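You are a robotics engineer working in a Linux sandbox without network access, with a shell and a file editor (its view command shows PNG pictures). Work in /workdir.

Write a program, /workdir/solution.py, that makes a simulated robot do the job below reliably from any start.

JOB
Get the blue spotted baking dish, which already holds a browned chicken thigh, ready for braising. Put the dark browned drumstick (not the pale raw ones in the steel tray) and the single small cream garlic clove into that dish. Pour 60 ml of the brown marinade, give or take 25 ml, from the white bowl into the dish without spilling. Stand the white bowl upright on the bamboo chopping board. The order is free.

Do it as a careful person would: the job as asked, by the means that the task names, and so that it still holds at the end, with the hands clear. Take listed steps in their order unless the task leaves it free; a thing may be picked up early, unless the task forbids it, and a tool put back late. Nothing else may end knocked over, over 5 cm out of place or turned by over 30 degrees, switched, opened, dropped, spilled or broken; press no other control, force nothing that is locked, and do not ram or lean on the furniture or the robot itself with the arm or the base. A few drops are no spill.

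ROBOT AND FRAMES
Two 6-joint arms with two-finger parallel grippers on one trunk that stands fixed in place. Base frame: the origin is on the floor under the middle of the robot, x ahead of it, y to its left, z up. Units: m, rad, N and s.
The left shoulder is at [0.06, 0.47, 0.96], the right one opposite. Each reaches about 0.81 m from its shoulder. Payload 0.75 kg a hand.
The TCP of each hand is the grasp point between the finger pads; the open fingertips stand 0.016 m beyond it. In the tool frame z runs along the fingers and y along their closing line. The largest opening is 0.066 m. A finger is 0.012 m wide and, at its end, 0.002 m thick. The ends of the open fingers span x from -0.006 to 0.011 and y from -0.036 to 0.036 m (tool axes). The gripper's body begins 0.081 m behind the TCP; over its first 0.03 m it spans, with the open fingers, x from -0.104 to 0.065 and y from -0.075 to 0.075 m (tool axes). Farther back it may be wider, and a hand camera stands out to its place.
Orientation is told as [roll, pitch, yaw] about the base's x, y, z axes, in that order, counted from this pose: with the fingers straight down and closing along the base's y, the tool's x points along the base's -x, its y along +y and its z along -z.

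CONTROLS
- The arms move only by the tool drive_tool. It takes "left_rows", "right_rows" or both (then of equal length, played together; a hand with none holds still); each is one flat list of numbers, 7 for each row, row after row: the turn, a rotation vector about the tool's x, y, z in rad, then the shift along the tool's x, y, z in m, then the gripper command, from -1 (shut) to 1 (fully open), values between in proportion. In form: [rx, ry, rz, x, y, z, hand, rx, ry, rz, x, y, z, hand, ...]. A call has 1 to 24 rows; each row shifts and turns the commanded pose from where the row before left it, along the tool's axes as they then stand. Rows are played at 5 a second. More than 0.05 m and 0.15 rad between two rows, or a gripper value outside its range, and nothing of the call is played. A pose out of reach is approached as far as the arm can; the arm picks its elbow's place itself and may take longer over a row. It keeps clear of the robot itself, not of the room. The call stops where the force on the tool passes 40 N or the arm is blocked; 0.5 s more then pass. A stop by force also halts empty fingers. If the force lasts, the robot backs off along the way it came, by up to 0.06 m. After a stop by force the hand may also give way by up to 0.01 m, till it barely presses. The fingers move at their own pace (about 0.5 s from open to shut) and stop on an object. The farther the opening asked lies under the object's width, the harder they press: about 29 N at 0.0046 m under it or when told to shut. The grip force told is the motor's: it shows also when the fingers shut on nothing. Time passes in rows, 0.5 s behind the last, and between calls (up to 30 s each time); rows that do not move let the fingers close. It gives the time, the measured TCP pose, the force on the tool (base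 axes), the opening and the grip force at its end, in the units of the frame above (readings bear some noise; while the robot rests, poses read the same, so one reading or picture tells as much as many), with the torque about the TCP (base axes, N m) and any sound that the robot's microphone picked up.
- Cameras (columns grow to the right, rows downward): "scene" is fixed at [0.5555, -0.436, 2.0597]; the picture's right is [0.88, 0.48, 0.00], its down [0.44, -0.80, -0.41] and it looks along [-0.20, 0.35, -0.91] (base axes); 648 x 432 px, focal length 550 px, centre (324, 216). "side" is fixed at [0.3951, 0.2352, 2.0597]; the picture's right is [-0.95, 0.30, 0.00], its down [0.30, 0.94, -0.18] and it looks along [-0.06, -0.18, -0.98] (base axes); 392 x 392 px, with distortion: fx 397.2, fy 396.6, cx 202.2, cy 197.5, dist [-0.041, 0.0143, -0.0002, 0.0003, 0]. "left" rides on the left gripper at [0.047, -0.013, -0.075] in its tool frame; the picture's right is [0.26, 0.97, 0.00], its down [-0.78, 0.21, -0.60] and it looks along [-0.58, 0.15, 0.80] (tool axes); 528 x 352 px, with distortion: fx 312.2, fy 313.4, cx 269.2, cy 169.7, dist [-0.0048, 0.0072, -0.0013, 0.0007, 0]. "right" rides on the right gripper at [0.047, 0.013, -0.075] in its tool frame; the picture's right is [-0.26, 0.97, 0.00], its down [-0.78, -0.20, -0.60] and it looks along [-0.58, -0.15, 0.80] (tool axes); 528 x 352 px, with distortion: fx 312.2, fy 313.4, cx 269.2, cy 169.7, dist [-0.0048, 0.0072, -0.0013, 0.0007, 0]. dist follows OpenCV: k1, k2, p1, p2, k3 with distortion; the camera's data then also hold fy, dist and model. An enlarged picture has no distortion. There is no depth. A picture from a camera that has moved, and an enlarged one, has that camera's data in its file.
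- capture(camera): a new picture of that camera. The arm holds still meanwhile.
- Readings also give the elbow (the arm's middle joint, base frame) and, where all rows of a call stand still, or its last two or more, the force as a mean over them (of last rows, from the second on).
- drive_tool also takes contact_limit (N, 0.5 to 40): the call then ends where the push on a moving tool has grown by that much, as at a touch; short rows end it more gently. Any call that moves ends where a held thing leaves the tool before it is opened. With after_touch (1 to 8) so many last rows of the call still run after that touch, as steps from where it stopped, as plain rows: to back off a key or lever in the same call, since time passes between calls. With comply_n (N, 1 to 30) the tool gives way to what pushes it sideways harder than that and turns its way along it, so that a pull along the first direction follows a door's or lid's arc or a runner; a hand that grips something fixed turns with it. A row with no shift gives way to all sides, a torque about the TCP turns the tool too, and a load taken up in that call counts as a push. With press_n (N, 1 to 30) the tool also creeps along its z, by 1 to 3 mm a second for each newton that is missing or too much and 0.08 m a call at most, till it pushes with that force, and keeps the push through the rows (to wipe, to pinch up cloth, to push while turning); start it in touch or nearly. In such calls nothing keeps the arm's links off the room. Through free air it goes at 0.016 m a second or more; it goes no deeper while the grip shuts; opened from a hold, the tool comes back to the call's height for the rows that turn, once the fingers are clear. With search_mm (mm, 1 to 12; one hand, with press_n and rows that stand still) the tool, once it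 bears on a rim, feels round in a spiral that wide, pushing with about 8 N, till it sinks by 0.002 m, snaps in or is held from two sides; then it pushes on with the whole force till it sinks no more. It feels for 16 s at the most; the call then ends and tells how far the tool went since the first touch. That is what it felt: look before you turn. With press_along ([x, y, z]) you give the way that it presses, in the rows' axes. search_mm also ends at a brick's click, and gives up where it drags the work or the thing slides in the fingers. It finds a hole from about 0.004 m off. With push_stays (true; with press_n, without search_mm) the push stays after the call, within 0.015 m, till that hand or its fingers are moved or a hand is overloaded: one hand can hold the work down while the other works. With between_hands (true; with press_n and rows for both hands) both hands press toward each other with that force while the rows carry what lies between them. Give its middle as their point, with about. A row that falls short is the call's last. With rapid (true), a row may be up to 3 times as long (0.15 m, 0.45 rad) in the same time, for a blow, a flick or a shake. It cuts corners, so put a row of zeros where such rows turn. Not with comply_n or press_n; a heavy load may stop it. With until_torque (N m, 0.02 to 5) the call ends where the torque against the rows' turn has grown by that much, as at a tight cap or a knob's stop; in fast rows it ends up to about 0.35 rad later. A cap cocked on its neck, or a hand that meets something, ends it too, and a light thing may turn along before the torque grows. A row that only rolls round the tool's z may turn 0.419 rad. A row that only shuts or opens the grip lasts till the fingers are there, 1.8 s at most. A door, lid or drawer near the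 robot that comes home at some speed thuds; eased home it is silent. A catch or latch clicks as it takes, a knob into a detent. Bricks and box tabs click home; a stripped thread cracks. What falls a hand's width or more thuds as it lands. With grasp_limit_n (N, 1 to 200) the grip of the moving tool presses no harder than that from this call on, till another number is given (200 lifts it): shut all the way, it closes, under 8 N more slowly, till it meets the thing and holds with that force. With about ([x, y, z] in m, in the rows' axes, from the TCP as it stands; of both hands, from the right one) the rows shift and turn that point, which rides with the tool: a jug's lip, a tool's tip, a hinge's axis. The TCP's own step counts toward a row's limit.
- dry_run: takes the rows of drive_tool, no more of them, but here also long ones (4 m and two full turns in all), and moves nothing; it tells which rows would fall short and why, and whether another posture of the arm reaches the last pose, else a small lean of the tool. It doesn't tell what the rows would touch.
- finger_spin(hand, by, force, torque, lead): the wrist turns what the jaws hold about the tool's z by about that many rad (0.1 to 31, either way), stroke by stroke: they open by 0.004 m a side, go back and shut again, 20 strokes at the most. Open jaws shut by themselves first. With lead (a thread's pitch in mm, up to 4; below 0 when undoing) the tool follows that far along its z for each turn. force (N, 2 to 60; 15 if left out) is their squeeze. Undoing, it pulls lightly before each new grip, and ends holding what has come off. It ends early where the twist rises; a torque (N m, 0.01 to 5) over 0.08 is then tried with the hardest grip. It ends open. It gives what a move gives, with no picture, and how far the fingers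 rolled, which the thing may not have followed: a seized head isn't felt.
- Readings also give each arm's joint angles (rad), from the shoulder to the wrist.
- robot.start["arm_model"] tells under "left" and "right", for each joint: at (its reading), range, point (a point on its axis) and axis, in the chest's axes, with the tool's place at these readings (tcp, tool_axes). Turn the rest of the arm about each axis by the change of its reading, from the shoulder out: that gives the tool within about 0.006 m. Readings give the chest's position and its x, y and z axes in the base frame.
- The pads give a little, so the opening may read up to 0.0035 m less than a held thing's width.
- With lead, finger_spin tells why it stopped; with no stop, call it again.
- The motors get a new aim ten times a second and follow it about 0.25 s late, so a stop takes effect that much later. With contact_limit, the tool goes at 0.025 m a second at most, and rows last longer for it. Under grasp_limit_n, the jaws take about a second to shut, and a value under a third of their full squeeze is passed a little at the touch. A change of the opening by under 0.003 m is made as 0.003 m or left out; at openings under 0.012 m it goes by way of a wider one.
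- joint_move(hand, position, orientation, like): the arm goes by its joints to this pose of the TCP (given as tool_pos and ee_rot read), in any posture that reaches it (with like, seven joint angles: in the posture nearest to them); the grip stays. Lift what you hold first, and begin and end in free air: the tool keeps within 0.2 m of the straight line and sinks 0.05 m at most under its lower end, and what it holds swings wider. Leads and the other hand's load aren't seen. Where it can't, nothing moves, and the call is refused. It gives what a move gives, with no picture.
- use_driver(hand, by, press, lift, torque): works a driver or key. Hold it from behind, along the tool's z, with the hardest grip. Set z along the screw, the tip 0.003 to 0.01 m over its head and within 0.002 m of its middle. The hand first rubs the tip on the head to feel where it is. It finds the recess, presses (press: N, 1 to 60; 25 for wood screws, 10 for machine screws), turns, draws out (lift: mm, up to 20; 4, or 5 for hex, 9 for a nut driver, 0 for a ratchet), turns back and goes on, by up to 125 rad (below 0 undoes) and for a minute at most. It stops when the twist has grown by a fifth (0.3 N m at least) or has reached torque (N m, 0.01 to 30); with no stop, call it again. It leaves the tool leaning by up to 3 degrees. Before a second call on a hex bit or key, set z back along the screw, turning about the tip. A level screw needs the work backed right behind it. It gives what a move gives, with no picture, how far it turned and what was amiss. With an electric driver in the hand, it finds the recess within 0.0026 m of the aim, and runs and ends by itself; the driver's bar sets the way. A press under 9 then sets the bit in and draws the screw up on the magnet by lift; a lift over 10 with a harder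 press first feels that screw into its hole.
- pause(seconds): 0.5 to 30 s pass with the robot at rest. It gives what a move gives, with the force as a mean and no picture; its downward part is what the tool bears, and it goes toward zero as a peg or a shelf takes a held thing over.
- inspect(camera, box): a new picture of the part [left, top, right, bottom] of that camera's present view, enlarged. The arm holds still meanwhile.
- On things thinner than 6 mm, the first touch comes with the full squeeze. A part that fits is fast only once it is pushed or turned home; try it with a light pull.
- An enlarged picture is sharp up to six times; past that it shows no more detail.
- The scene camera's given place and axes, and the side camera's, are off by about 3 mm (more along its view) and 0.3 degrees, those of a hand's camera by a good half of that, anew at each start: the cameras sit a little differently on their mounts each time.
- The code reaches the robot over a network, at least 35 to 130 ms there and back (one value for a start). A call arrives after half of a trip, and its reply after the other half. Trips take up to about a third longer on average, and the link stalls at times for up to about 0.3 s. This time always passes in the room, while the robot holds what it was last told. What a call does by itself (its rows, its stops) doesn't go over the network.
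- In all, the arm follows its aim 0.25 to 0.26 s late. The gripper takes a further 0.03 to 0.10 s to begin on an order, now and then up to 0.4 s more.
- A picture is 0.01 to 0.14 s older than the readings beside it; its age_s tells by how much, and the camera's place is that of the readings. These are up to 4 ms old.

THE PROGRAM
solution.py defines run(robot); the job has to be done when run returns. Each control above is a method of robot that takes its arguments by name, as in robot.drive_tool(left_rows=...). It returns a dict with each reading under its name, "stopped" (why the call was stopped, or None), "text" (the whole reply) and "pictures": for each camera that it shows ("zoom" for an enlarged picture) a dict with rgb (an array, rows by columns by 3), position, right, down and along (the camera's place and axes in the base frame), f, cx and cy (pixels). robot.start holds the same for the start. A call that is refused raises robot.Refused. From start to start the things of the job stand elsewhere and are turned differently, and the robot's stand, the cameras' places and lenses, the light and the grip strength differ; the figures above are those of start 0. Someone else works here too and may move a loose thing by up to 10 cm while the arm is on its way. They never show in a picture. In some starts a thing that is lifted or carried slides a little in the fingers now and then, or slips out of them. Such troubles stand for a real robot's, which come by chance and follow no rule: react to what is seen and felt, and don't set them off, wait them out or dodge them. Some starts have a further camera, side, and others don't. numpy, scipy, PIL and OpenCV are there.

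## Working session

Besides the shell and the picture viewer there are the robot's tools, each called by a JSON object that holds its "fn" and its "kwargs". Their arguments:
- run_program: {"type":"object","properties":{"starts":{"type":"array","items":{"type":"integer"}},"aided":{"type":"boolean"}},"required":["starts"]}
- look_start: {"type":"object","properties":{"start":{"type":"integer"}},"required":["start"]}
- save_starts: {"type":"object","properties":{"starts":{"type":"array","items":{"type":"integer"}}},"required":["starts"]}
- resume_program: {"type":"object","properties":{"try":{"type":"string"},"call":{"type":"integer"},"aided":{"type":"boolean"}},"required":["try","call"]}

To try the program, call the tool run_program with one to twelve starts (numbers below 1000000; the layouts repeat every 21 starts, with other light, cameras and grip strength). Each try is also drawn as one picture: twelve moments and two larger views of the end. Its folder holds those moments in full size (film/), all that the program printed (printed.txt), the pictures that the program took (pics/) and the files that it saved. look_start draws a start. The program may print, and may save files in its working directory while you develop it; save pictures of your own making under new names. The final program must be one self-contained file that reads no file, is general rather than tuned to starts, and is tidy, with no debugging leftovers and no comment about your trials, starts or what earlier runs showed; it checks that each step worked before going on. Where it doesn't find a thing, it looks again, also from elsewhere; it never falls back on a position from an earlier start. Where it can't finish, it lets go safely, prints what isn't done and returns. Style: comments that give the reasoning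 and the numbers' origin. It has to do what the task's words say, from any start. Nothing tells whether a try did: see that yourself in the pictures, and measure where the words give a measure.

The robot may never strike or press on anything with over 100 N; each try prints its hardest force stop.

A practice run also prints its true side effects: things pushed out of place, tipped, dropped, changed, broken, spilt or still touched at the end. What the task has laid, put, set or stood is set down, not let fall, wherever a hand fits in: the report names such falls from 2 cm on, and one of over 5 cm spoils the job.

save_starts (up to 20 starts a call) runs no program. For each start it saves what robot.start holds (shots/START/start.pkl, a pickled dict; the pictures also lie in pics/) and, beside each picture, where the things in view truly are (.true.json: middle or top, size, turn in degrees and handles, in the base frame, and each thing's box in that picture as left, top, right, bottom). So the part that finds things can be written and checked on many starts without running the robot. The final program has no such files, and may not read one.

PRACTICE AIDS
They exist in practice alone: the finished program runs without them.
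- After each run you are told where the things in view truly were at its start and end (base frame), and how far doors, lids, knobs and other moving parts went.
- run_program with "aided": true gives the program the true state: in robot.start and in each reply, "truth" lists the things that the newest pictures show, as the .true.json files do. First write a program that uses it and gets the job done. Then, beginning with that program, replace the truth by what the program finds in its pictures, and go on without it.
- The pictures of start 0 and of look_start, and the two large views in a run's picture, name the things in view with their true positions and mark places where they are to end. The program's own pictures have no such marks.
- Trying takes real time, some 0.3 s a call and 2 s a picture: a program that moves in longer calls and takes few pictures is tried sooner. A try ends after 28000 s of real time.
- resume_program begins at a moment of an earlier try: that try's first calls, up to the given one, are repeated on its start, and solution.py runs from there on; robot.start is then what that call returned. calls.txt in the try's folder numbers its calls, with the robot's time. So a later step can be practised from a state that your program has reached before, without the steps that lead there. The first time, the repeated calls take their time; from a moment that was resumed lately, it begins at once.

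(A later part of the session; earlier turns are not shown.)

```bash
cd /workdir/runs/004_start5; ls . pics film; cut -c1-520 printed.txt | head -62; cat calls.txt | cut -c1-150 | head -30
```

```text
.:
calls.txt
film
film.png
pics
printed.txt
solution.py

film:
00_0s.png
01_0s.png
02_5s.png
03_5s.png
04_5s.png
05_5s.png
06_10s.png
07_10s.png
08_10s.png
09_10s.png
10_15s.png
11_15s.png

pics:
000_left.json
000_left.png
000_right.json
000_right.png
000_scene.json
000_scene.png
000_side.json
000_side.png
001_zoom.json
001_zoom.png
002_zoom.json
002_zoom.png
003_zoom.json
003_zoom.png
004_zoom.json
004_zoom.png
005_zoom.json
005_zoom.png
006_zoom.json
006_zoom.png
007_zoom.json
007_zoom.png
008_zoom.json
008_zoom.png
028_left.json
028_left.png
marinade bowl scene [339, 301, 482, 444] ['stopped', 'text', '3.30 times; it has an f, cx and cy of its own', 'truth', 'pictures'] {'zoom': {'position': array([0.8411, 0.789 , 1.4513]), 'right': array([-0.8038,  0.5949,  0.    ]), 'down': array([ 0.2433,  0.3287, -0.9126]), 'along': array([-0.5429, -0.7335, -0.4089]), 'f': 1957.0, 'cx': 38.7, 'cy': -280.3, 'age_s': 0.113, 'rgb': (432, 648, 3)}}
marinade bowl side [237, 113, 299, 174] ['stopped', 'text', '6.28 times; it has an f, cx and cy of its own', 'truth', 'pictures'] {'zoom': {'position': array([0.4541, 0.0069, 1.9986]), 'right': array([0.6248, 0.7808, 0.    ]), 'down': array([ 0.7766, -0.6215, -0.1029]), 'along': array([-0.0803,  0.0643, -0.9947]), 'f': 2170.6, 'cx': -218.9, 'cy': 537.0, 'age_s': 0.096, 'rgb': (392, 392, 3)}}
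garlic clove scene [190, 207, 249, 265] ['stopped', 'text', '7.45 times; it has an f, cx and cy of its own', 'truth', 'pictures'] {'zoom': {'position': array([0.8411, 0.789 , 1.4513]), 'right': array([-0.8038,  0.5949,  0.    ]), 'down': array([ 0.2433,  0.3287, -0.9126]), 'along': array([-0.5429, -0.7335, -0.4089]), 'f': 4420.2, 'cx': 1102.3, 'cy': 67.0, 'age_s': 0.096, 'rgb': (432, 648, 3)}}
garlic clove side [113, 235, 151, 272] ['stopped', 'text', '10.20 times; it has an f, cx and cy of its own', 'truth', 'pictures'] {'zoom': {'position': array([0.4541, 0.0069, 1.9986]), 'right': array([0.6248, 0.7808, 0.    ]), 'down': array([ 0.7766, -0.6215, -0.1029]), 'along': array([-0.0803,  0.0643, -0.9947]), 'f': 3526.0, 'cx': 914.6, 'cy': -378.1, 'age_s': 0.112, 'rgb': (392, 392, 3)}}
browned chicken drumstick scene [92, 201, 195, 304] ['stopped', 'text', '4.19 times; it has an f, cx and cy of its own', 'truth', 'pictures'] {'zoom': {'position': array([0.8411, 0.789 , 1.4513]), 'right': array([-0.8038,  0.5949,  0.    ]), 'down': array([ 0.2433,  0.3287, -0.9126]), 'along': array([-0.5429, -0.7335, -0.4089]), 'f': 2489.1, 'cx': 1081.0, 'cy': 62.9, 'age_s': 0.102, 'rgb': (432, 648, 3)}}
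browned chicken drumstick side [134, 262, 198, 326] ['stopped', 'text', '6.04 times; it has an f, cx and cy of its own', 'truth', 'pictures'] {'zoom': {'position': array([0.4541, 0.0069, 1.9986]), 'right': array([0.6248, 0.7808, 0.    ]), 'down': array([ 0.7766, -0.6215, -0.1029]), 'along': array([-0.0803,  0.0643, -0.9947]), 'f': 2087.8, 'cx': 416.2, 'cy': -391.1, 'age_s': 0.095, 'rgb': (392, 392, 3)}}
spotted baking dish scene [160, 177, 354, 371] ['stopped', 'text', '2.23 times; it has an f, cx and cy of its own', 'truth', 'pictures'] {'zoom': {'position': array([0.8411, 0.789 , 1.4513]), 'right': array([-0.8038,  0.5949,  0.    ]), 'down': array([ 0.2433,  0.3287, -0.9126]), 'along': array([-0.5429, -0.7335, -0.4089]), 'f': 1321.5, 'cx': 473.2, 'cy': 86.8, 'age_s': 0.094, 'rgb': (432, 648, 3)}}
spotted baking dish side [134, 165, 244, 276] ['stopped', 'text', '3.51 times; it has an f, cx and cy of its own', 'truth', 'pictures'] {'zoom': {'position': array([0.4541, 0.0069, 1.9986]), 'right': array([0.6248, 0.7808, 0.    ]), 'down': array([ 0.7766, -0.6215, -0.1029]), 'along': array([-0.0803,  0.0643, -0.9947]), 'f': 1215.0, 'cx': 242.6, 'cy': 114.5, 'age_s': 0.088, 'rgb': (392, 392, 3)}}
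3.51 times; it has an f, cx and cy of its own
1.4 [0.2753, 0.0924, 1.1647] [0.009, 0.005, -0.002] []
2.1 [0.2753, 0.0924, 1.1648] [0.009, 0.005, -0.002] []
2.9 [0.2753, 0.0923, 1.1649] [0.009, 0.005, -0.002] []
time: 2.9
left_tool_pos: [0.2753, 0.0923, 1.1649]
left_ee_rot: [0.009, 0.005, -0.002]
left_contact_force: [-5.8, 10.6, -11.4]
left_mean force: [-6.82, 11.96, -11.2]
left_torque: [-0.09, -0.12, -0.01]
left_width: 0.0659
left_finger_force: 0.1
left_joint angles: [1.052, 0.445, 0.0, 0.567, 0.002, 2.142, 1.051]
left_elbow: [0.1509, 0.3109, 1.2049]
right_tool_pos: [0.261, -0.1254, 1.1641]
right_ee_rot: [-0.01, 0.005, 0.002]
right_contact_force: [-3.4, -6.3, -6.2]
right_mean force: [-3.23, -6.43, -6.71]
right_torque: [0.29, -0.08, 0.06]
right_width: 0.0659
right_finger_force: 0.1
right_joint angles: [1.042, 0.241, 0.0, 0.894, 0.0, 2.019, 1.04]
right_elbow: [0.1249, -0.358, 1.2368]
left joints allow a turn about the tool's z of: [4.014, -1.92]
chest position: [0.0001, -0.0001, 0.9599]
chest axes: [[1.0, 0.0, 0.0], [0.0, 1.0, 0.0], [0.0, 0.0, 1.0]]
4.1 [0.2776, 0.1482, 1.1588] [0.024, 0.017, 0.0] [12.3, -18.5, 14.5]
5.3 [0.2776, 0.2088, 1.1598] [0.019, 0.017, 0.0] [11.0, -15.1, 12.5]
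6.5 [0.2784, 0.2697, 1.1621] [0.014, 0.018, 0.0] [9.4, -10.8, 11.6]
7.2 [0.2782, 0.272, 1.1625] [0.014, 0.018, 0.0] [10.9, -12.3, 11.5]
8.0 [0.2784, 0.274, 1.1623] [0.014, 0.018, 0.0] [10.4, -11.4, 11.9]
8.8 [0.2786, 0.2766, 1.1625] [0.014, 0.019, 0.0] [10.6, -10.5, 12.2]
9.6 [0.2785, 0.2766, 1.1624] [0.014, 0.019, 0.0] [7.9, -4.5, 3.6]
10.3 [0.278, 0.276, 1.1624] [0.014, 0.018, -0.002] [1.0, 0.9, -4.9]
11.1 [0.2771, 0.275, 1.1629] [0.012, 0.017, -0.002] [-1.8, 3.9, -9.2]
11.9 [0.2761, 0.2734, 1.1632] [0.012, 0.016, -0.002] [-3.2, 4.7, -8.7]
12.7 [0.2752, 0.2713, 1.1653] [0.007, 0.01, 0.0] [-5.5, 7.2, -10.7]
13.4 [0.2745, 0.2697, 1.1668] [0.004, 0.007, -0.002] [-7.2, 8.5, -11.9]
{'stopped': None, 'text': 'left hand would fall short: row 1 (row 1: joint 5 at its end (1 is at the shoulder); short by 0.32 m and 0.0 rad; no clear posture reaches the last pose from here)', 'left hand would fall short': 'row 1 (row 1: joint 5 at its end (1 is at the shoulder); short by 0.32 m and 0.0 rad; no clear posture reaches the last pose from here)', 'truth': [{'name': 'browned chicken drumstick', 'centre': [0.53, -0.191, 0.94], 'size': [0.101, 0.123, 0.044], 'yaw': -90.0, 'tilt': 0, 'foot_top_z': [0.918, 
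time: 14.7
left_tool_pos: [0.3489, 0.3488, 1.1209]
left_ee_rot: [-0.002, 0.006, -0.002]
left_contact_force: [0.3, -1.3, 7.0]
left_torque: [0.04, 0.35, 0.01]
left_width: 0.0659
left_finger_force: 0.1
left_joint angles: [0.394, -0.133, 0.0, 1.517, 0.003, 1.763, 0.394]
left_elbow: [0.0781, 0.4618, 1.265]
right_tool_pos: [0.2609, -0.1252, 1.1644]
right_ee_rot: [-0.01, 0.005, 0.002]
right_contact_force: [-1.6, -2.6, -3.0]
right_torque: [0.13, -0.01, 0.02]
right_width: 0.0659
right_finger_force: 0.1
1 0.1 s inspect
2 0.1 s inspect
3 0.2 s inspect
4 0.3 s inspect
5 0.3 s inspect
6 0.4 s inspect
7 0.5 s inspect
8 0.6 s inspect
9 1.4 s drive_tool
10 2.1 s drive_tool
11 2.9 s drive_tool
12 4.1 s drive_tool
13 5.3 s drive_tool
14 6.5 s drive_tool
15 7.2 s drive_tool
16 8.0 s drive_tool
17 8.8 s drive_tool
18 9.6 s drive_tool
19 10.3 s drive_tool
20 11.1 s drive_tool
21 11.9 s drive_tool
22 12.7 s drive_tool
23 13.4 s drive_tool
24 13.5 s dry_run
25 14.7 s joint_move
26 14.8 s capture
```

```bash
cd /workdir; cat > dev/mont.py <<'E'
import sys, numpy as np, cv2
from PIL import Image
# usage: mont.py out cols scale files...
out,cols,scale=sys.argv[1],int(sys.argv[2]),float(sys.argv[3])
fs=sys.argv[4:]
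ims=[]
for f in fs:
    im=np.array(Image.open(f).convert('RGB'))
    im=cv2.resize(im,None,fx=scale,fy=scale,interpolation=cv2.INTER_AREA if scale<1 else cv2.INTER_CUBIC)
    cv2.putText(im,f.split('/')[-1][:-4],(3,14),0,0.45,(255,255,0),1)
    ims.append(im)
rows=[]
for r in range(0,len(ims),cols):
    g=ims[r:r+cols];H=max(i.shape[0] for i in g)
    rows.append(np.hstack([np.pad(i,((0,H-i.shape[0]),(0,0),(0,0))) for i in g]))
W=max(r.shape[1] for r in rows)
Image.fromarray(np.vstack([np.pad(r,((0,0),(0,W-r.shape[1]),(0,0))) for r in rows])).save(out)
E
P=runs/004_start5/pics; python3 dev/mont.py dev/v.png 3 1 $P/001_zoom.png $P/002_zoom.png $P/004_zoom.png $P/003_zoom.png $P/006_zoom.png $P/008_zoom.png $P/007_zoom.png $P/028_left.png
```

```text
(no output)
```

View /workdir/dev/v.png

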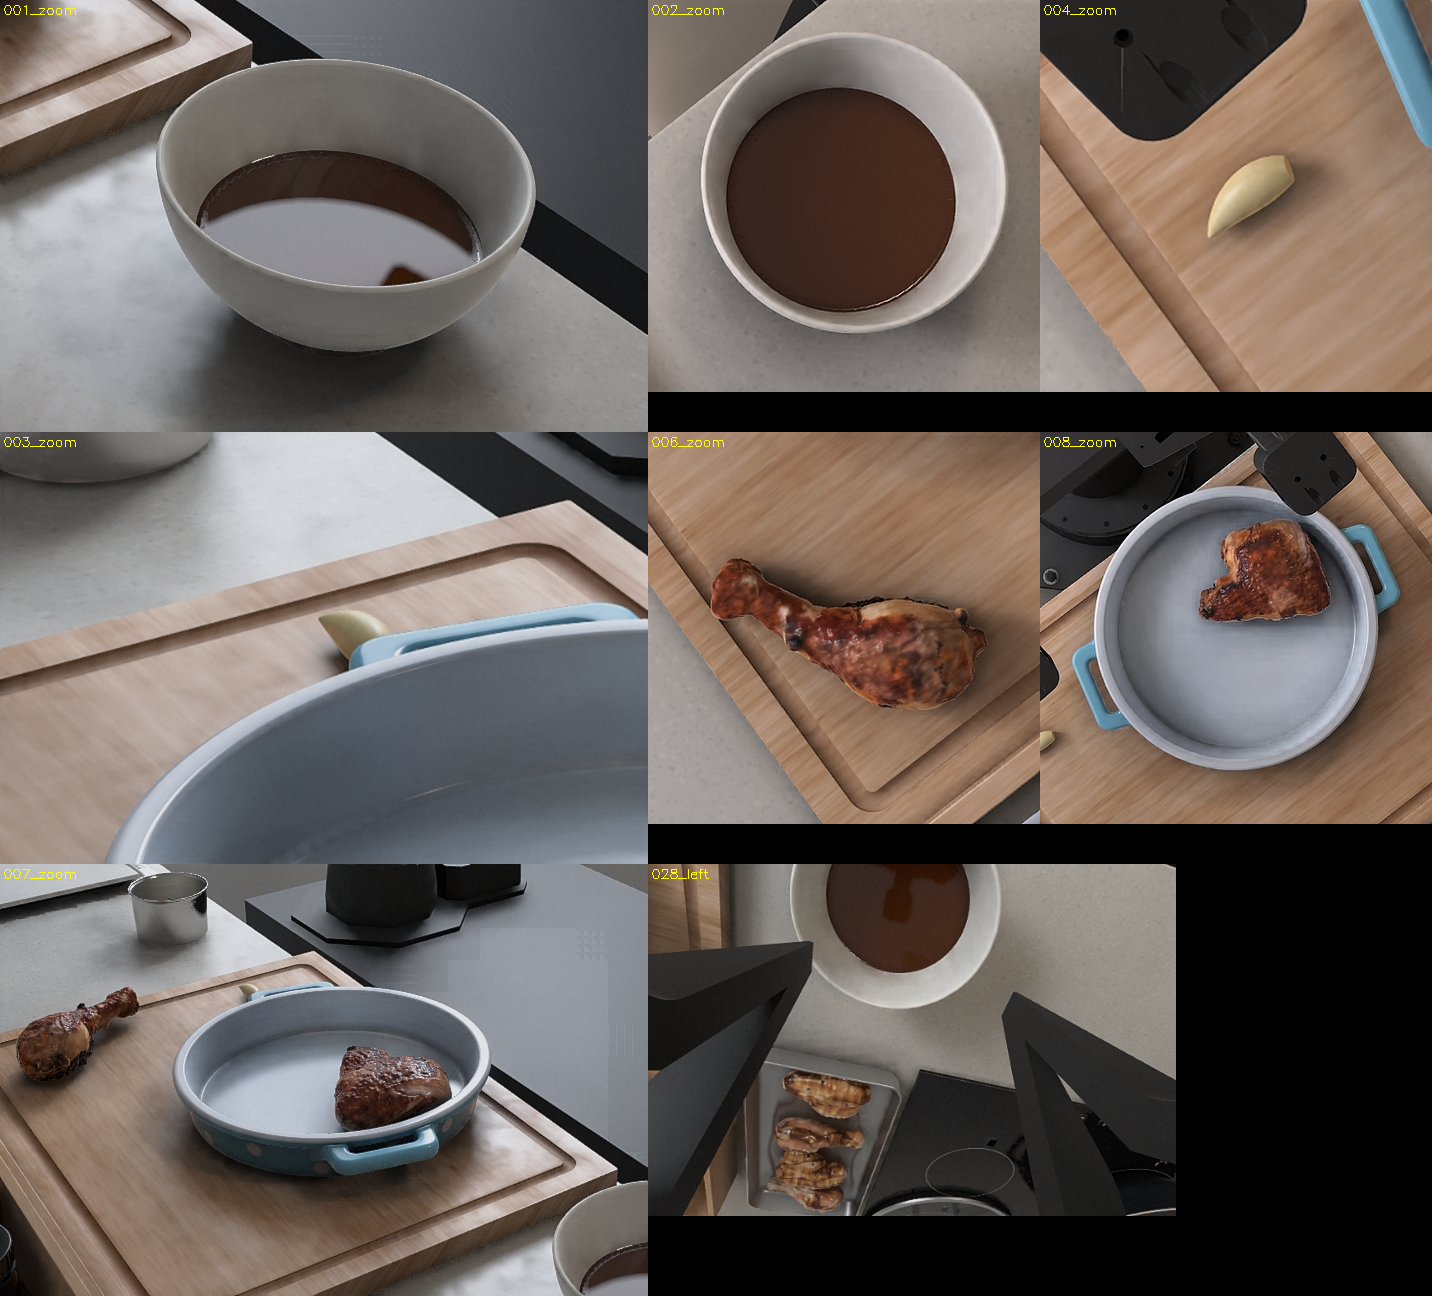

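```bash
cd /workdir; cat > dev/base.py <<'E'
import numpy as np, cv2, pickle, os, json
from scipy.spatial.transform import Rotation as Rot
np.set_printoptions(precision=4,suppress=True,linewidth=160)
DOWN=np.diag([-1.,1.,-1.])
UP=np.array([0,0,1.])
def rotv(v): return Rot.from_rotvec(np.asarray(v,float)).as_matrix()
def vrot(R): return Rot.from_matrix(R).as_rotvec()
def unit(v): v=np.asarray(v,float); return v/np.linalg.norm(v,axis=-1,keepdims=True)
def rpy2R(r): return Rot.from_euler('xyz',r).as_matrix()@DOWN
def R2rpy(R): return Rot.from_matrix(R@DOWN.T).as_euler('xyz')
def Rz(a): return rotv([0,0,a])
class Cam:
    def __init__(s,p):
        s.rgb=p.get('rgb'); s.pos=np.array(p['position'],float)
        R=np.array([p['right'],p['down'],p['along']],float).T
        u,_,v=np.linalg.svd(R); s.R=u@v
        s.K=np.array([[p['f'],0,p['cx']],[0,p.get('fy',p['f']),p['cy']],[0,0,1.]])
        s.dist=np.array(p.get('dist',np.zeros(5)),float)
    def project(s,X):
        X=np.asarray(X,float); c=(X-s.pos)@s.R
        x=c[...,0]/c[...,2]; y=c[...,1]/c[...,2]; r2=x*x+y*y
        k1,k2,p1,p2,k3=s.dist; g=1+r2*(k1+r2*(k2+r2*k3))
        xd=x*g+2*p1*x*y+p2*(r2+2*x*x); yd=y*g+p1*(r2+2*y*y)+2*p2*x*y
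        return np.stack([s.K[0,0]*xd+s.K[0,2],s.K[1,1]*yd+s.K[1,2]],-1)
    def rays(s,uv):
        uv=np.asarray(uv,float); n=cv2.undistortPoints(uv.reshape(-1,1,2),s.K,s.dist).reshape(-1,2)
        return (np.c_[n,np.ones(len(n))]@s.R.T).reshape(uv.shape[:-1]+(3,))
    def on_plane(s,uv,z):
        d=s.rays(uv); return s.pos+d*((z-s.pos[2])/d[...,2])[...,None]
def load(path):
    from PIL import Image
    p=json.load(open(path+'.json')); p['rgb']=np.array(Image.open(path+'.png').convert('RGB')); return Cam(p)
class Kin:
    def __init__(s,m,chest):
        idx=[i for i,a in enumerate(m['axis']) if np.linalg.norm(a)>.5]; s.idx=idx
        s.at=np.array(m['at'])[idx]; s.rng=np.array(m['range'])[idx]
        s.pt=np.array(m['point'])[idx]+chest; s.ax=unit(np.array(m['axis'])[idx])
        s.p0=np.array(m['tcp'])+chest; u,_,v=np.linalg.svd(np.array(m['tool_axes']).T); s.R0=u@v
    def fk(s,q,jac=False):
        R=np.eye(3); t=np.zeros(3); A=[];P=[]
        for a,p,d in zip(s.ax,s.pt,q-s.at):
            A.append(R@a); P.append(R@p+t)
            Q=cv2.Rodrigues(a*d)[0]; t=t+R@(p-Q@p); R=R@Q
        p=R@s.p0+t; R=R@s.R0
        if not jac: return p,R
        A=np.array(A);P=np.array(P)
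        return p,R,np.vstack([np.cross(A,p-P).T,A.T]),P
    def ik(s,p,R,q):
        q=np.array(q,float)
        for _ in range(60):
            pp,RR,J,_=s.fk(q,True); e=np.r_[p-pp,.3*cv2.Rodrigues(R@RR.T)[0].ravel()]
            if np.linalg.norm(e)<3e-4: return q
            J[3:]*=.3
            d=J.T@np.linalg.solve(J@J.T+1e-4*np.eye(6),e); q=q+d*min(1,.4/np.abs(d).max())
        return None
    def margin(s,q): return np.minimum(q-s.rng[:,0],s.rng[:,1]-q)
class Arm:
    def __init__(s,robot,side,shared):
        s.robot=robot; s.side=side; s.sh=shared; s.grip=1.
        s.kin=Kin(robot.start['arm_model'][side],np.array(robot.start['chest position']))
    def get(s,k): return s.sh['r'][s.side+'_'+k]
    @property
    def p(s): return np.array(s.get('tool_pos'))
    @property
    def R(s): return rpy2R(s.get('ee_rot'))
    @property
    def q(s): return np.array(s.get('joint angles'))[s.kin.idx]
    def rows(s,rows,**k):
        r=s.robot.drive_tool(**{s.side+'_rows':[float(x) for x in np.ravel(rows)]},**k); s.sh['r']=r
        if r['stopped']: print('STOP',r['stopped'])
        return r
    def jump(s,p,R):
        q=s.kin.ik(p,R,s.q); k={}
        if q is not None: k['like']=[float(x) for x in np.insert(q,2,0)]
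        r=s.robot.joint_move(hand=s.side,position=[float(x) for x in p],orientation=[float(x) for x in R2rpy(R)],**k); s.sh['r']=r
        if r['stopped']: print('STOP',r['stopped'])
        return r
    def line(s,p,R,v=.04,w=.12,about=None,smooth=False,**k):
        p0,R0=s.p,s.R; a=np.zeros(3) if about is None else np.asarray(about)
        rv=vrot(R0.T@R); a0=p0+R0@a; a1=p+R@a
        n=max(1,int(np.ceil(max((np.linalg.norm(a1-a0)+np.linalg.norm(rv)*np.linalg.norm(a))/v,np.linalg.norm(rv)/w)*(1.5 if smooth else 1))))
        t=np.arange(n+1)/n
        if smooth: t=t*t*(3-2*t)
        Rs=[R0@rotv(rv*x) for x in t]; ps=[a0+(a1-a0)*x-Q@a for x,Q in zip(t,Rs)]
        rows=[np.r_[vrot(Rs[i].T@Rs[i+1]),Rs[i].T@(ps[i+1]-ps[i]),s.grip] for i in range(n)]
        for i in range(0,n,24):
            r=s.rows(rows[i:i+24],**k)
            if r['stopped']: break
        return r
    def hand(s,g,n=1,**k):
        s.grip=g; return s.rows([[0,0,0,0,0,0,g]]*n,**k)
    def show(s,t=''):
        print(t,s.side,'p',s.p,'rpy',np.array(s.get('ee_rot')),'w',s.get('width'),s.get('finger_force'),'F',s.get('contact_force'),'T',s.get('torque'),'q',s.q)
def zoom(robot,name,cam,X,half):
    H,W=cam.rgb.shape[:2]; u,v=cam.project(X); r=half*cam.K[0,0]/((np.asarray(X)-cam.pos)@cam.R[:,2])
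    box=[int(max(0,u-r)),int(max(0,v-r)),int(min(W,u+r)),int(min(H,v+r))]
    return Cam(robot.inspect(camera=name,box=box)['pictures']['zoom'])
def shot(robot,name): return Cam(robot.capture(camera=name)['pictures'][name])
def pose(az,lean,spin=0.):
    """fingers down, leaning by lean toward azimuth az, spun about own axis"""
    return Rz(az)@rotv([0,-lean,0])@Rz(spin)@DOWN
E
cat > solution.py <<'E'
import sys; sys.path.insert(0,'/workdir/dev')
from base import *
def run(robot):
    sh={'r':robot.start}; L=Arm(robot,'left',sh); R=Arm(robot,'right',sh)
    T={t['name']:t for t in robot.start['truth']}
    b=np.array(T['bamboo chopping board']['centre'])
    L.jump([0.28,0.55,1.2],pose(0,0)); R.jump([0.28,-0.6,1.2],pose(0,0))
    side=shot(robot,'side'); zoom(robot,'side',side,b,0.27)
    for dx in(-.1,.1):
        for dy in (-.12,.12): zoom(robot,'side',side,b+[dx,dy,0],0.16)
    log=[]
    for A,sg in((R,-1),(L,1)):
        shp=np.array([.06,.47*sg])
        for (dx,dy,z,lean,spin) in [(-.02,.1,1.2,-.2,0),(-.02,.1,1.15,0,0),(-.08,.15,1.08,0,0),(-.08,.15,1.08,0,.8),(-.08,.15,1.08,0,-.8),(0,.12,1.08,.35,0),(0,.12,1.04,.35,0),(0,.12,1.04,.6,0)]:
            p=np.array([b[0]+dx,b[1]+dy*sg,z]); d=p[:2]-shp; az=np.arctan2(d[1],d[0])
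            Q=pose(az,lean,spin)
            q=A.kin.ik(p,Q,A.q)
            if q is None or A.kin.margin(q).min()<0.03: print('skip',p,lean,q); continue
            A.jump(p,Q); A.show(str((p-A.p).round(4))+str(vrot(Q@A.R.T).round(3))); shot(robot,A.side); log.append((A.side,A.p,A.R,A.q))
        A.jump([0.28,0.58*sg,1.2],pose(0,0))
    pickle.dump(log,open('log.pkl','wb'))
E
```

```text
(no output)
```

{"fn": "run_program", "kwargs": {"starts": [5,3], "aided": true}}

```text
start 5: the program ran to its end; ended at 29 s after 34 calls; force stops 0; side effects: none; picture: runs/005_start5/film.png
truly, at the start (base frame, m): browned chicken drumstick middle [0.53, -0.191, 0.94], turned -90.0 degrees; spotted baking dish middle [0.4, 0.0, 0.939], turned -105.0 degrees; garlic clove middle [0.37, -0.2, 0.924], turned -90.0 degrees; marinade bowl middle [0.366, 0.344, 0.934], turned -134.0 degrees; chopping board top [0.46, -0.03, 0.918], turned -90.0 degrees; browned chicken thigh middle [0.384, 0.039, 0.946], turned -90.0 degrees; bamboo chopping board middle [0.465, -0.032, 0.914], turned -92.0 degrees; rice cup middle [0.35, -0.46, 0.926], turned -90.0 degrees
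truly, at the end (base frame, m): browned chicken drumstick middle [0.53, -0.191, 0.94], turned -90.0 degrees; spotted baking dish middle [0.4, 0.0, 0.939], turned -105.0 degrees; garlic clove middle [0.37, -0.2, 0.924], turned -90.0 degrees; marinade bowl middle [0.366, 0.344, 0.934], turned -134.0 degrees; chopping board top [0.46, -0.03, 0.918], turned -90.0 degrees; kitchen scale tare button middle [0.334, -0.695, 0.919], slid to -0.0 (shut 0.0, open 0.002); rice cup middle [0.35, -0.46, 0.926], turned -90.0 degrees; kitchen scale middle [0.42, -0.64, 0.909], turned -90.0 degrees; mug middle [0.37, -0.83, 0.947], turned -60.0 degrees; oven temperature dial middle [0.243, 0.552, 0.806], turned to 0.0 degrees (shut 0.0, open 260.0); hob four zone key middle [0.579, 0.59, 0.906], slid to -0.0 (shut 0.0, open 0.002); hob three zone key middle [0.579, 0.63, 0.906], slid to -0.0 (shut 0.0, open 0.002); hob two zone key middle [0.579, 0.67, 0.906], slid to -0.0 (shut 0.0, open 0.002); hob one zone key middle [0.579, 0.71, 0.906], slid to -0.0 (shut 0.0, open 0.002); lime middle [0.637, -0.533, 0.93], turned -92.0 degrees
truly, parts that move: oven temperature dial turns from 0 (shut) to 260 (open) degrees: 0 at the start, 0 to 0 on the way, 0 at the end; hob four zone key slides from 0 (shut) to 2 (open) mm: -0 at the start, -0 to -0 on the way, -0 at the end; hob three zone key slides from 0 (shut) to 2 (open) mm: -0 at the start, -0 to -0 on the way, -0 at the end; hob two zone key slides from 0 (shut) to 2 (open) mm: -0 at the start, -0 to -0 on the way, -0 at the end; hob one zone key slides from 0 (shut) to 2 (open) mm: -0 at the start, -0 to -0 on the way, -0 at the end; kitchen scale tare button slides from 0 (shut) to 2 (open) mm: -0 at the start, -0 to -0 on the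 way, -0 at the end; kettle switch turns from 0 (shut) to 14 (open) degrees: 0 at the start, 0 to 0 on the way, 0 at the end; top drawer slides from 0 (shut) to 475 (open) mm: 0 at the start, 0 to 0 on the way, 0 at the end
[ 0.3839 -0.1843  1.0752] rpy [0.001 0.019 0.723] w 0.0659 0.1 F [-13.0, -12.3, -7.6] T [-0.14, 0.3, 0.09] q [0.723 0.274 1.155 0.002 1.731 0.   ]
[0.0008 0.0011 0.0047][ 0.009 -0.012  0.006] right p [ 0.3842 -0.1831  1.0753] rpy [0.012 0.01  1.519] w 0.0659 0.0 F [-10.1, -9.6, -5.9] T [-0.13, 0.08, -0.02] q [ 0.724  0.278  1.15   0.     1.731 -0.794]
[0.0004 0.0007 0.0047][ 0.011 -0.01  -0.002] right p [ 0.3846 -0.1827  1.0753] rpy [-0.012  0.009 -0.073] w 0.0659 0.1 F [-12.1, -10.9, -7.2] T [0.26, -0.13, 0.08] q [ 0.726  0.278  1.148 -0.002  1.73   0.798]
[0.0029 0.0012 0.007 ][ 0.012 -0.018  0.003] right p [ 0.4621 -0.1532  1.073 ] rpy [ 0.002 -0.328  0.662] w 0.0659 0.0 F [-14.8, -10.4, -6.6] T [-0.11, 0.29, -0.04] q [ 0.668  0.314  1.138 -0.002  1.36   0.007]
[ 0.0004 -0.0009  0.0073][ 0.012 -0.016  0.003] right p [ 0.4646 -0.1511  1.0327] rpy [ 0.    -0.33   0.663] w 0.0659 0.1 F [4.6, 4.1, 5.9] T [-0.1, 0.27, -0.04] q [ 0.668  0.319  1.267 -0.002  1.227  0.003]
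[-0.0016 -0.0018  0.0221][ 0.032 -0.041  0.003] right p [ 0.4666 -0.1502  1.0179] rpy [ 0.    -0.548  0.663] w 0.0659 0.0 F [15.7, 12.3, 2.3] T [-0.14, 0.28, -0.06] q [ 0.667  0.201  1.55  -0.002  0.843  0.005]
skip [0.445 0.068 1.2  ] -0.2 None
skip [0.445 0.068 1.15 ] 0 None
[ 0.0005 -0.0026  0.0056][-0.016 -0.015 -0.003] left p [0.3845 0.1206 1.0744] rpy [ 0.     0.022 -0.822] w 0.0659 0.1 F [-15.9, 17.3, -10.7] T [0.21, 0.25, -0.08] q [0.822 0.478 0.84  0.    1.848 0.   ]
[ 0.0001 -0.001   0.0055][-0.014 -0.01   0.006] left p [0.3849 0.119  1.0745] rpy [ 0.014  0.01  -0.031] w 0.0659 0.0 F [-14.6, 17.0, -11.1] T [-0.17, -0.1, -0.07] q [ 0.824  0.48   0.836 -0.002  1.843  0.792]
[ 0.     -0.001   0.0055][-0.015 -0.011 -0.007] left p [0.385  0.119  1.0745] rpy [-0.012  0.014 -1.618] w 0.0659 0.1 F [-17.3, 19.7, -13.3] T [-0.35, -0.18, 0.0] q [ 0.824  0.482  0.833 -0.003  1.845 -0.796]
[0.0027 0.     0.0067][-0.014 -0.012  0.009] left p [0.4623 0.088  1.0733] rpy [ 0.002 -0.332 -0.766] w 0.0659 0.1 F [-12.7, 12.0, -5.7] T [0.31, 0.19, -0.01] q [ 0.759  0.508  0.831  0.     1.473 -0.007]
[-0.0006  0.002   0.0221][-0.03  -0.031  0.007] left p [0.4656 0.086  1.0179] rpy [ 0.    -0.307 -0.763] w 0.0659 0.0 F [16.9, -16.9, 5.5] T [0.28, 0.16, -0.03] q [ 0.757  0.511  1.007  0.     1.318 -0.005]
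[-0.0014  0.0021  0.026 ][-0.04  -0.037  0.003] left p [0.4664 0.0859 1.014 ] rpy [ 0.004 -0.546 -0.761] w 0.0659 0.1 F [15.9, -16.4, 4.2] T [0.18, 0.31, 0.0] q [ 0.757  0.346  1.351 -0.003  0.899 -0.002]

start 3: the program ran to its end; ended at 20 s after 24 calls; force stops 0; side effects: none; picture: runs/005_start3/film.png
truly, at the start (base frame, m): browned chicken drumstick middle [0.58, -0.241, 0.94], turned -90.0 degrees; spotted baking dish middle [0.45, -0.05, 0.939], turned -105.0 degrees; garlic clove middle [0.42, -0.25, 0.924], turned -90.0 degrees; marinade bowl middle [0.5, 0.363, 0.934], turned -77.0 degrees; chopping board top [0.51, -0.08, 0.918], turned -90.0 degrees; kitchen scale tare button middle [0.384, -0.745, 0.919], slid to -0.0 (shut 0.0, open 0.002); browned chicken thigh middle [0.434, -0.011, 0.946], turned -90.0 degrees; mug middle [0.42, -0.88, 0.947], turned -60.0 degrees; kitchen scale middle [0.47, -0.69, 0.909], turned -90.0 degrees; rice cup middle [0.4, -0.51, 0.926], turned -90.0 degrees; bamboo chopping board middle [0.515, -0.082, 0.914], turned -92.0 degrees; mug middle [0.43, -1.01, 0.947], turned -150.0 degrees
truly, at the end (base frame, m): browned chicken drumstick middle [0.58, -0.241, 0.94], turned -90.0 degrees; spotted baking dish middle [0.45, -0.05, 0.939], turned -105.0 degrees; garlic clove middle [0.42, -0.25, 0.924], turned -90.0 degrees; marinade bowl middle [0.5, 0.363, 0.934], turned -77.0 degrees; chopping board top [0.51, -0.08, 0.918], turned -90.0 degrees; rice cup middle [0.4, -0.51, 0.926], turned -90.0 degrees; kitchen scale tare button middle [0.384, -0.745, 0.919], slid to -0.0 (shut 0.0, open 0.002); kitchen scale middle [0.47, -0.69, 0.909], turned -90.0 degrees; oven temperature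 dial middle [0.293, 0.502, 0.806], turned to 0.0 degrees (shut 0.0, open 260.0); mug middle [0.42, -0.88, 0.947], turned -60.0 degrees; hob four zone key middle [0.629, 0.54, 0.906], slid to -0.0 (shut 0.0, open 0.002); hob two zone key middle [0.629, 0.62, 0.906], slid to -0.0 (shut 0.0, open 0.002)
truly, parts that move: kitchen scale tare button slides from 0 (shut) to 2 (open) mm: -0 at the start, -0 to -0 on the way, -0 at the end; oven temperature dial turns from 0 (shut) to 260 (open) degrees: 0 at the start, 0 to 0 on the way, 0 at the end; hob four zone key slides from 0 (shut) to 2 (open) mm: -0 at the start, -0 to -0 on the way, -0 at the end; hob three zone key slides from 0 (shut) to 2 (open) mm: -0 at the start, -0 to -0 on the way, -0 at the end; top drawer slides from 0 (shut) to 475 (open) mm: 0 at the start, 0 to 0 on the way, 0 at the end; hob two zone key slides from 0 (shut) to 2 (open) mm: -0 at the start, -0 to -0 on the way, -0 at the end
skip [ 0.495 -0.182  1.2  ] -0.2 None
skip [ 0.495 -0.182  1.15 ] 0 None
[0.0018 0.0028 0.0054][ 0.011 -0.02  -0.   ] right p [ 0.4332 -0.2348  1.0746] rpy [0.002 0.023 0.566] w 0.066 0.1 F [-16.4, -10.3, -8.1] T [-0.24, 0.3, 0.03] q [ 0.562  0.316  1.096  0.002  1.754 -0.005]
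[0.0004 0.0014 0.006 ][ 0.009 -0.016  0.013] right p [ 0.4346 -0.2334  1.074 ] rpy [0.014 0.012 1.353] w 0.066 0.1 F [-15.6, -10.3, -9.6] T [0.15, -0.29, 0.01] q [ 0.564  0.319  1.093  0.     1.749 -0.791]
[0.0009 0.0003 0.0062][ 0.009 -0.017 -0.006] right p [ 0.4341 -0.2323  1.0738] rpy [-0.013  0.014 -0.229] w 0.066 0.0 F [-10.6, -5.1, -4.7] T [-0.09, -0.08, -0.02] q [0.565 0.319 1.093 0.002 1.749 0.794]
[ 0.0035 -0.0002  0.0074][ 0.007 -0.025  0.005] right p [ 0.5115 -0.2018  1.0726] rpy [ 0.007 -0.325  0.525] w 0.066 0.1 F [-17.9, -9.9, -8.4] T [-0.13, 0.37, -0.01] q [0.534 0.374 1.049 0.003 1.395 0.009]
[ 0.     -0.0015  0.0095][ 0.01 -0.02 -0.  ] right p [ 0.515  -0.2005  1.0305] rpy [ 0.002 -0.328  0.532] w 0.066 0.1 F [9.8, 5.0, 5.7] T [-0.04, 0.33, -0.01] q [0.534 0.372 1.192 0.    1.25  0.002]
[-0.0012 -0.0019  0.022 ][ 0.023 -0.044 -0.001] right p [ 0.5162 -0.2001  1.018 ] rpy [ 0.003 -0.551  0.532] w 0.066 0.1 F [17.8, 10.0, 2.7] T [-0.06, 0.36, 0.0] q [ 0.532  0.243  1.492  0.003  0.857 -0.003]
skip [0.495 0.018 1.2  ] -0.2 None
skip [0.495 0.018 1.15 ] 0 None
skip [0.435 0.068 1.08 ] 0 None
skip [0.435 0.068 1.08 ] 0 None
skip [0.435 0.068 1.08 ] 0 None
skip [0.515 0.038 1.08 ] 0.35 None
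skip [0.515 0.038 1.04 ] 0.35 None
[ 0.0013 -0.0034  0.0102][-0.024 -0.02   0.001] left p [0.5137 0.0414 1.0298] rpy [ 0.005 -0.569 -0.763] w 0.066 0.2 F [-18.4, 16.9, -7.3] T [0.28, 0.24, 0.0] q [ 0.757  0.593  0.901 -0.003  1.079 -0.002]
```

```bash
cd /workdir; cat > dev/calib.py <<'E'
import sys,glob; sys.path.insert(0,'dev')
from base import *
run=sys.argv[1]; bc=np.array(eval(sys.argv[2]))
sift=cv2.SIFT_create(contrastThreshold=0.008)
def feat(c):
    g=cv2.createCLAHE(3,(4,4)).apply(cv2.cvtColor(c.rgb,cv2.COLOR_RGB2GRAY)); return g
def ortho(c,res=.001,h=.28,z=.918):
    xs=np.arange(-h,h,res); X,Y=np.meshgrid(bc[0]+xs,bc[1]+xs,indexing='ij'); P=np.stack([X,Y,X*0+z],-1)
    uv=c.project(P).astype(np.float32); uv[((P-c.pos)@c.R[:,2])<.01]=-10
    return cv2.remap(c.rgb,uv[...,0],uv[...,1],cv2.INTER_LINEAR),P,uv
zs=[load(f[:-4]) for f in sorted(glob.glob(run+'/pics/*zoom.png'))]
ref=ortho(zs[0])[0]
for z in zs[1:]:
    o=ortho(z)[0]; m=cv2.erode((o.sum(-1)>0).astype(np.uint8),np.ones((5,5)))>0; ref[m]=o[m]
from PIL import Image
outs=[ref]
for f in sorted(glob.glob(run+'/pics/*_left.png')+glob.glob(run+'/pics/*_right.png')):
    if '000_' in f: continue
    c=load(f[:-4]); o,P,uv=ortho(c)
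    outs.append((o*.65+ref*.35).astype(np.uint8))
outs=outs[:8]
while len(outs)%4: outs.append(ref*0)
Image.fromarray(cv2.resize(np.vstack([np.hstack(outs[i:i+4]) for i in range(0,len(outs),4)]),None,fx=.7,fy=.7,interpolation=cv2.INTER_AREA)).save('dev/v.png')
E
python3 dev/calib.py runs/005_start5 "[0.465,-0.032]"; ls runs/005_start5/pics | grep png | tr '\n' ' '
```

```text
000_left.png 000_right.png 000_scene.png 000_side.png 003_side.png 004_zoom.png 006_zoom.png 007_zoom.png 008_zoom.png 009_zoom.png 011_right.png 013_right.png 016_right.png 018_right.png 020_right.png 022_right.png 026_left.png 028_left.png 031_left.png 033_left.png 035_left.png 037_left.png 
```

View /workdir/dev/v.png

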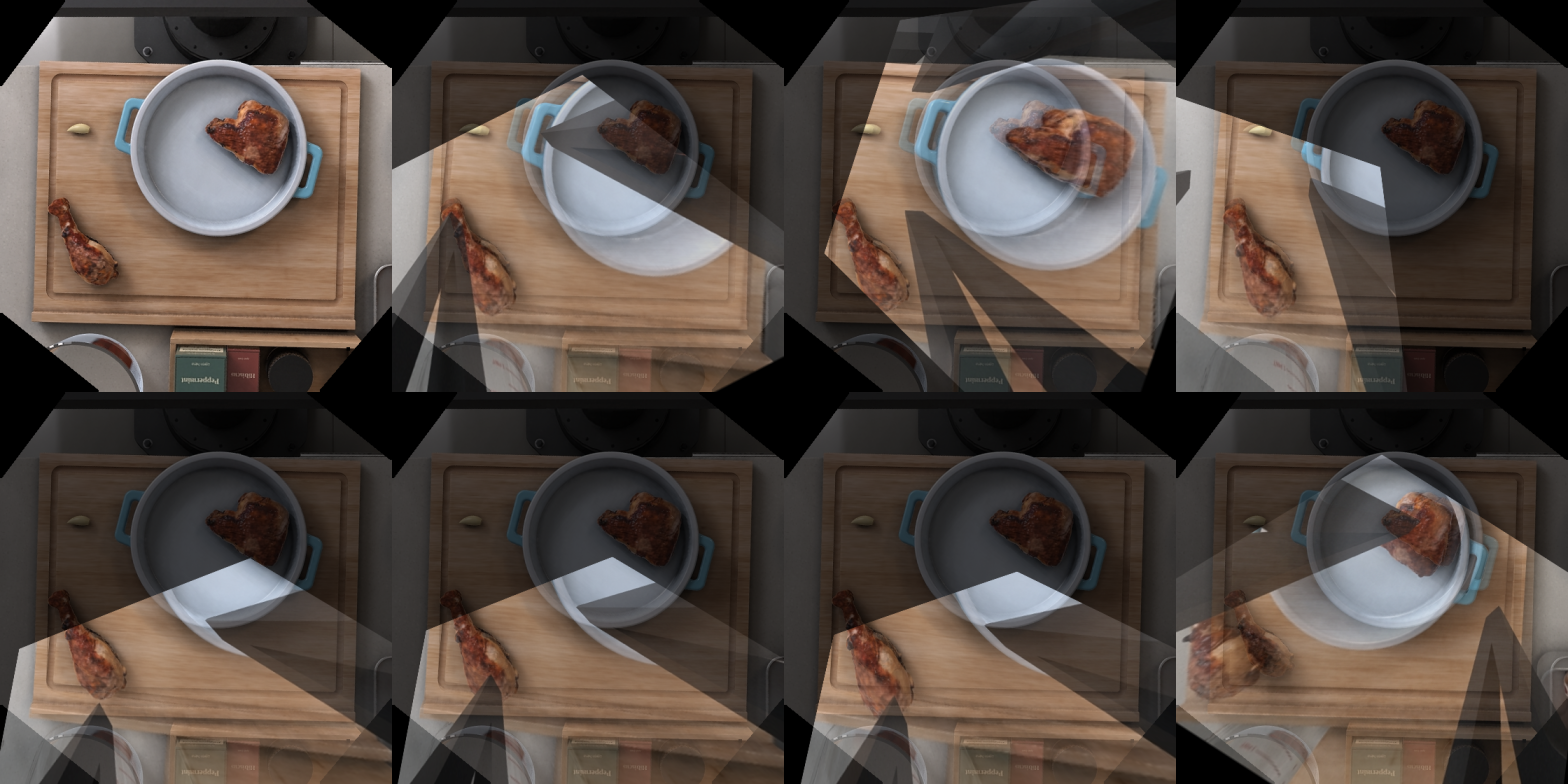

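```bash
cd /workdir; cat > dev/calib.py <<'E'
import sys,glob; sys.path.insert(0,'dev')
from base import *
from scipy.optimize import least_squares
from scipy import ndimage as ndi
import copy
run=sys.argv[1]; bc=np.array(eval(sys.argv[2]))
log=pickle.load(open(run+'/log.pkl','rb'))
res=.001;h=.28
xs=np.arange(-h,h,res); X,Y=np.meshgrid(bc[0]+xs,bc[1]+xs,indexing='ij'); P=np.stack([X,Y,X*0+.918],-1)
def ortho(c,img=None):
    uv=c.project(P).astype(np.float32); uv[((P-c.pos)@c.R[:,2])<.01]=-10
    return cv2.remap(c.rgb if img is None else img,uv[...,0],uv[...,1],cv2.INTER_LINEAR)
zs=[load(f[:-4]) for f in sorted(glob.glob(run+'/pics/*zoom.png'))]
ref=ortho(zs[0])
for z in zs[1:]:
    o=ortho(z); m=cv2.erode((o.sum(-1)>0).astype(np.uint8),np.ones((5,5)))>0; ref[m]=o[m]
def wood(o):
    o=o.astype(float)+1; return (o[...,0]/o[...,1]>1.15)&(o[...,0]/o[...,1]<1.65)&(o[...,0]/o[...,2]>1.35)&(o[...,0]>50)
base=(abs(X-bc[0])<.165)&(abs(Y-bc[1]+.035*(X-bc[0]))<.22)&(np.hypot(X-bc[0]+.065,Y-bc[1]-.032)>.135)
from PIL import Image
outs=[]
def hp(o,m,s):
    g=np.log(o.astype(np.float32).sum(-1)+10); m=m.astype(np.float32)
    return cv2.GaussianBlur(g*m,(0,0),s)/(cv2.GaussianBlur(m,(0,0),s)+1e-6)-cv2.GaussianBlur(g*m,(0,0),s*3)/(cv2.GaussianBlur(m,(0,0),s*3)+1e-6)
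fs=[f for f in sorted(glob.glob(run+'/pics/*_left.png')+glob.glob(run+'/pics/*_right.png')) if '000_' not in f]
for f,(side,p,R,q) in zip(fs,log):
    c0=load(f[:-4]); c=copy.copy(c0)
    mr=ndi.binary_erosion(wood(ref)&base,iterations=2); a=hp(ref,mr,1.2)
    for it,sr in enumerate((25,10,5)):
        o=ortho(c); mo=ndi.binary_erosion(wood(o)&base,iterations=2); b=hp(o,mo,1.2)
        obj=[];img=[]; w=22
        for i in range(w+sr,len(xs)-w-sr,12):
            for j in range(w+sr,len(xs)-w-sr,12):
                if (mo&mr)[i-w:i+w,j-w:j+w].mean()<.85: continue
                r=cv2.matchTemplate((a*mr)[i-w-sr:i+w+sr,j-w-sr:j+w+sr].astype(np.float32),(b*mo)[i-w:i+w,j-w:j+w].astype(np.float32),cv2.TM_CCOEFF_NORMED)
                k=np.unravel_index(r.argmax(),r.shape)
                if r.max()>.45: obj.append(P[i+k[0]-sr,j+k[1]-sr]); img.append(c.project(P[i,j]))
        if len(obj)<10: break
        obj=np.array(obj);img=np.array(img)
        def mk(x):
            d=copy.copy(c0); Q=rotv(x[:3]); d.R=Q@c0.R; d.pos=p+x[3:]+Q@(c0.pos-p); return d
        x=np.zeros(6) if it==0 else x
        for fs_ in (8,3,1.5):
            x=least_squares(lambda x:np.r_[(mk(x).project(obj)-img).ravel(),x[:3]*5,x[3:]*50],x,loss='cauchy',f_scale=fs_).x
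        c=mk(x); e=np.linalg.norm(c.project(obj)-img,axis=1)
    if len(obj)<10: print(f,'few'); continue
    az=q[0]*(-1 if side=='left' else 1)
    print(side,q.round(2),'n',len(obj),(e<2).sum(),'rot(deg, arm frame)',np.degrees(Rz(-az)@x[:3]).round(1),'tcp(mm)',(Rz(-az)@x[3:]*1000).round(1))
E
python3 dev/calib.py runs/005_start5 "[0.465,-0.032]"; python3 dev/calib.py runs/005_start3 "[0.515,-0.082]"
```

```text
right [0.72 0.27 1.16 0.   1.73 0.  ] n 188 175 rot(deg, arm frame) [-0.2  1.8  3.2] tcp(mm) [-0.9 -4.2 -1.6]
right [ 0.72  0.28  1.15  0.    1.73 -0.79] n 35 26 rot(deg, arm frame) [0.1 1.  3. ] tcp(mm) [-1.4 -3.5 -2.7]
right [ 0.73  0.28  1.15 -0.    1.73  0.8 ] n 73 62 rot(deg, arm frame) [-0.3  1.5  3.4] tcp(mm) [-2.2 -3.1 -2.4]
right [ 0.67  0.31  1.14 -0.    1.36  0.01] n 111 98 rot(deg, arm frame) [-1.5  1.7  2.8] tcp(mm) [ 0.1 -1.7 -3.7]
right [ 0.67  0.32  1.27 -0.    1.23  0.  ] n 115 105 rot(deg, arm frame) [-1.4  1.7  3. ] tcp(mm) [ 0.1 -2.6 -3. ]
right [ 0.67  0.2   1.55 -0.    0.84  0.  ] n 95 79 rot(deg, arm frame) [-1.7  2.2  2.5] tcp(mm) [ 0.8 -2.2 -4.1]
left [0.82 0.48 0.84 0.   1.85 0.  ] n 122 117 rot(deg, arm frame) [1.2 0.8 1.9] tcp(mm) [-5.1  2.5 -1.6]
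left [ 0.82  0.48  0.84 -0.    1.84  0.79] n 92 90 rot(deg, arm frame) [0.6 1.7 2. ] tcp(mm) [-3.6 -0.1  2.7]
left [ 0.82  0.48  0.83 -0.    1.84 -0.8 ] n 81 76 rot(deg, arm frame) [0.1 1.5 2. ] tcp(mm) [-0.3  6.3  2.3]
left [ 0.76  0.51  0.83  0.    1.47 -0.01] n 136 129 rot(deg, arm frame) [0.2 1.2 2. ] tcp(mm) [-4.8  1.7 -0.4]
left [ 0.76  0.51  1.01  0.    1.32 -0.  ] n 116 110 rot(deg, arm frame) [0.1 0.8 1.7] tcp(mm) [-5.6  2.7  0.1]
left [ 0.76  0.35  1.35 -0.    0.9  -0.  ] n 107 104 rot(deg, arm frame) [-0.5  0.9  1.5] tcp(mm) [-5.   3.5 -2.3]
right [ 0.56  0.32  1.1   0.    1.75 -0.  ] n 161 139 rot(deg, arm frame) [-2.9 -1.9 -0.8] tcp(mm) [ 1.5  7.3 -2. ]
right [ 0.56  0.32  1.09  0.    1.75 -0.79] n 132 123 rot(deg, arm frame) [-2.8 -2.5 -0.7] tcp(mm) [-0.   7.7 -5.4]
right [0.56 0.32 1.09 0.   1.75 0.79] n 61 51 rot(deg, arm frame) [-3.2 -1.7 -0.5] tcp(mm) [ 1.4  7.1 -2.1]
right [0.53 0.37 1.05 0.   1.4  0.01] n 78 65 rot(deg, arm frame) [-3.  -1.7 -1.2] tcp(mm) [ 2.9  9.5 -1.8]
right [0.53 0.37 1.19 0.   1.25 0.  ] n 83 59 rot(deg, arm frame) [-2.7 -1.8 -0.7] tcp(mm) [ 2.4  9.  -0.9]
right [ 0.53  0.24  1.49  0.    0.86 -0.  ] n 70 58 rot(deg, arm frame) [-2.3 -1.8 -0.1] tcp(mm) [ 0.5 10.5  1.6]
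left [ 0.76  0.59  0.9  -0.    1.08 -0.  ] n 120 108 rot(deg, arm frame) [-3.3  1.   0.6] tcp(mm) [-7.7  4.6 -1.2]
```

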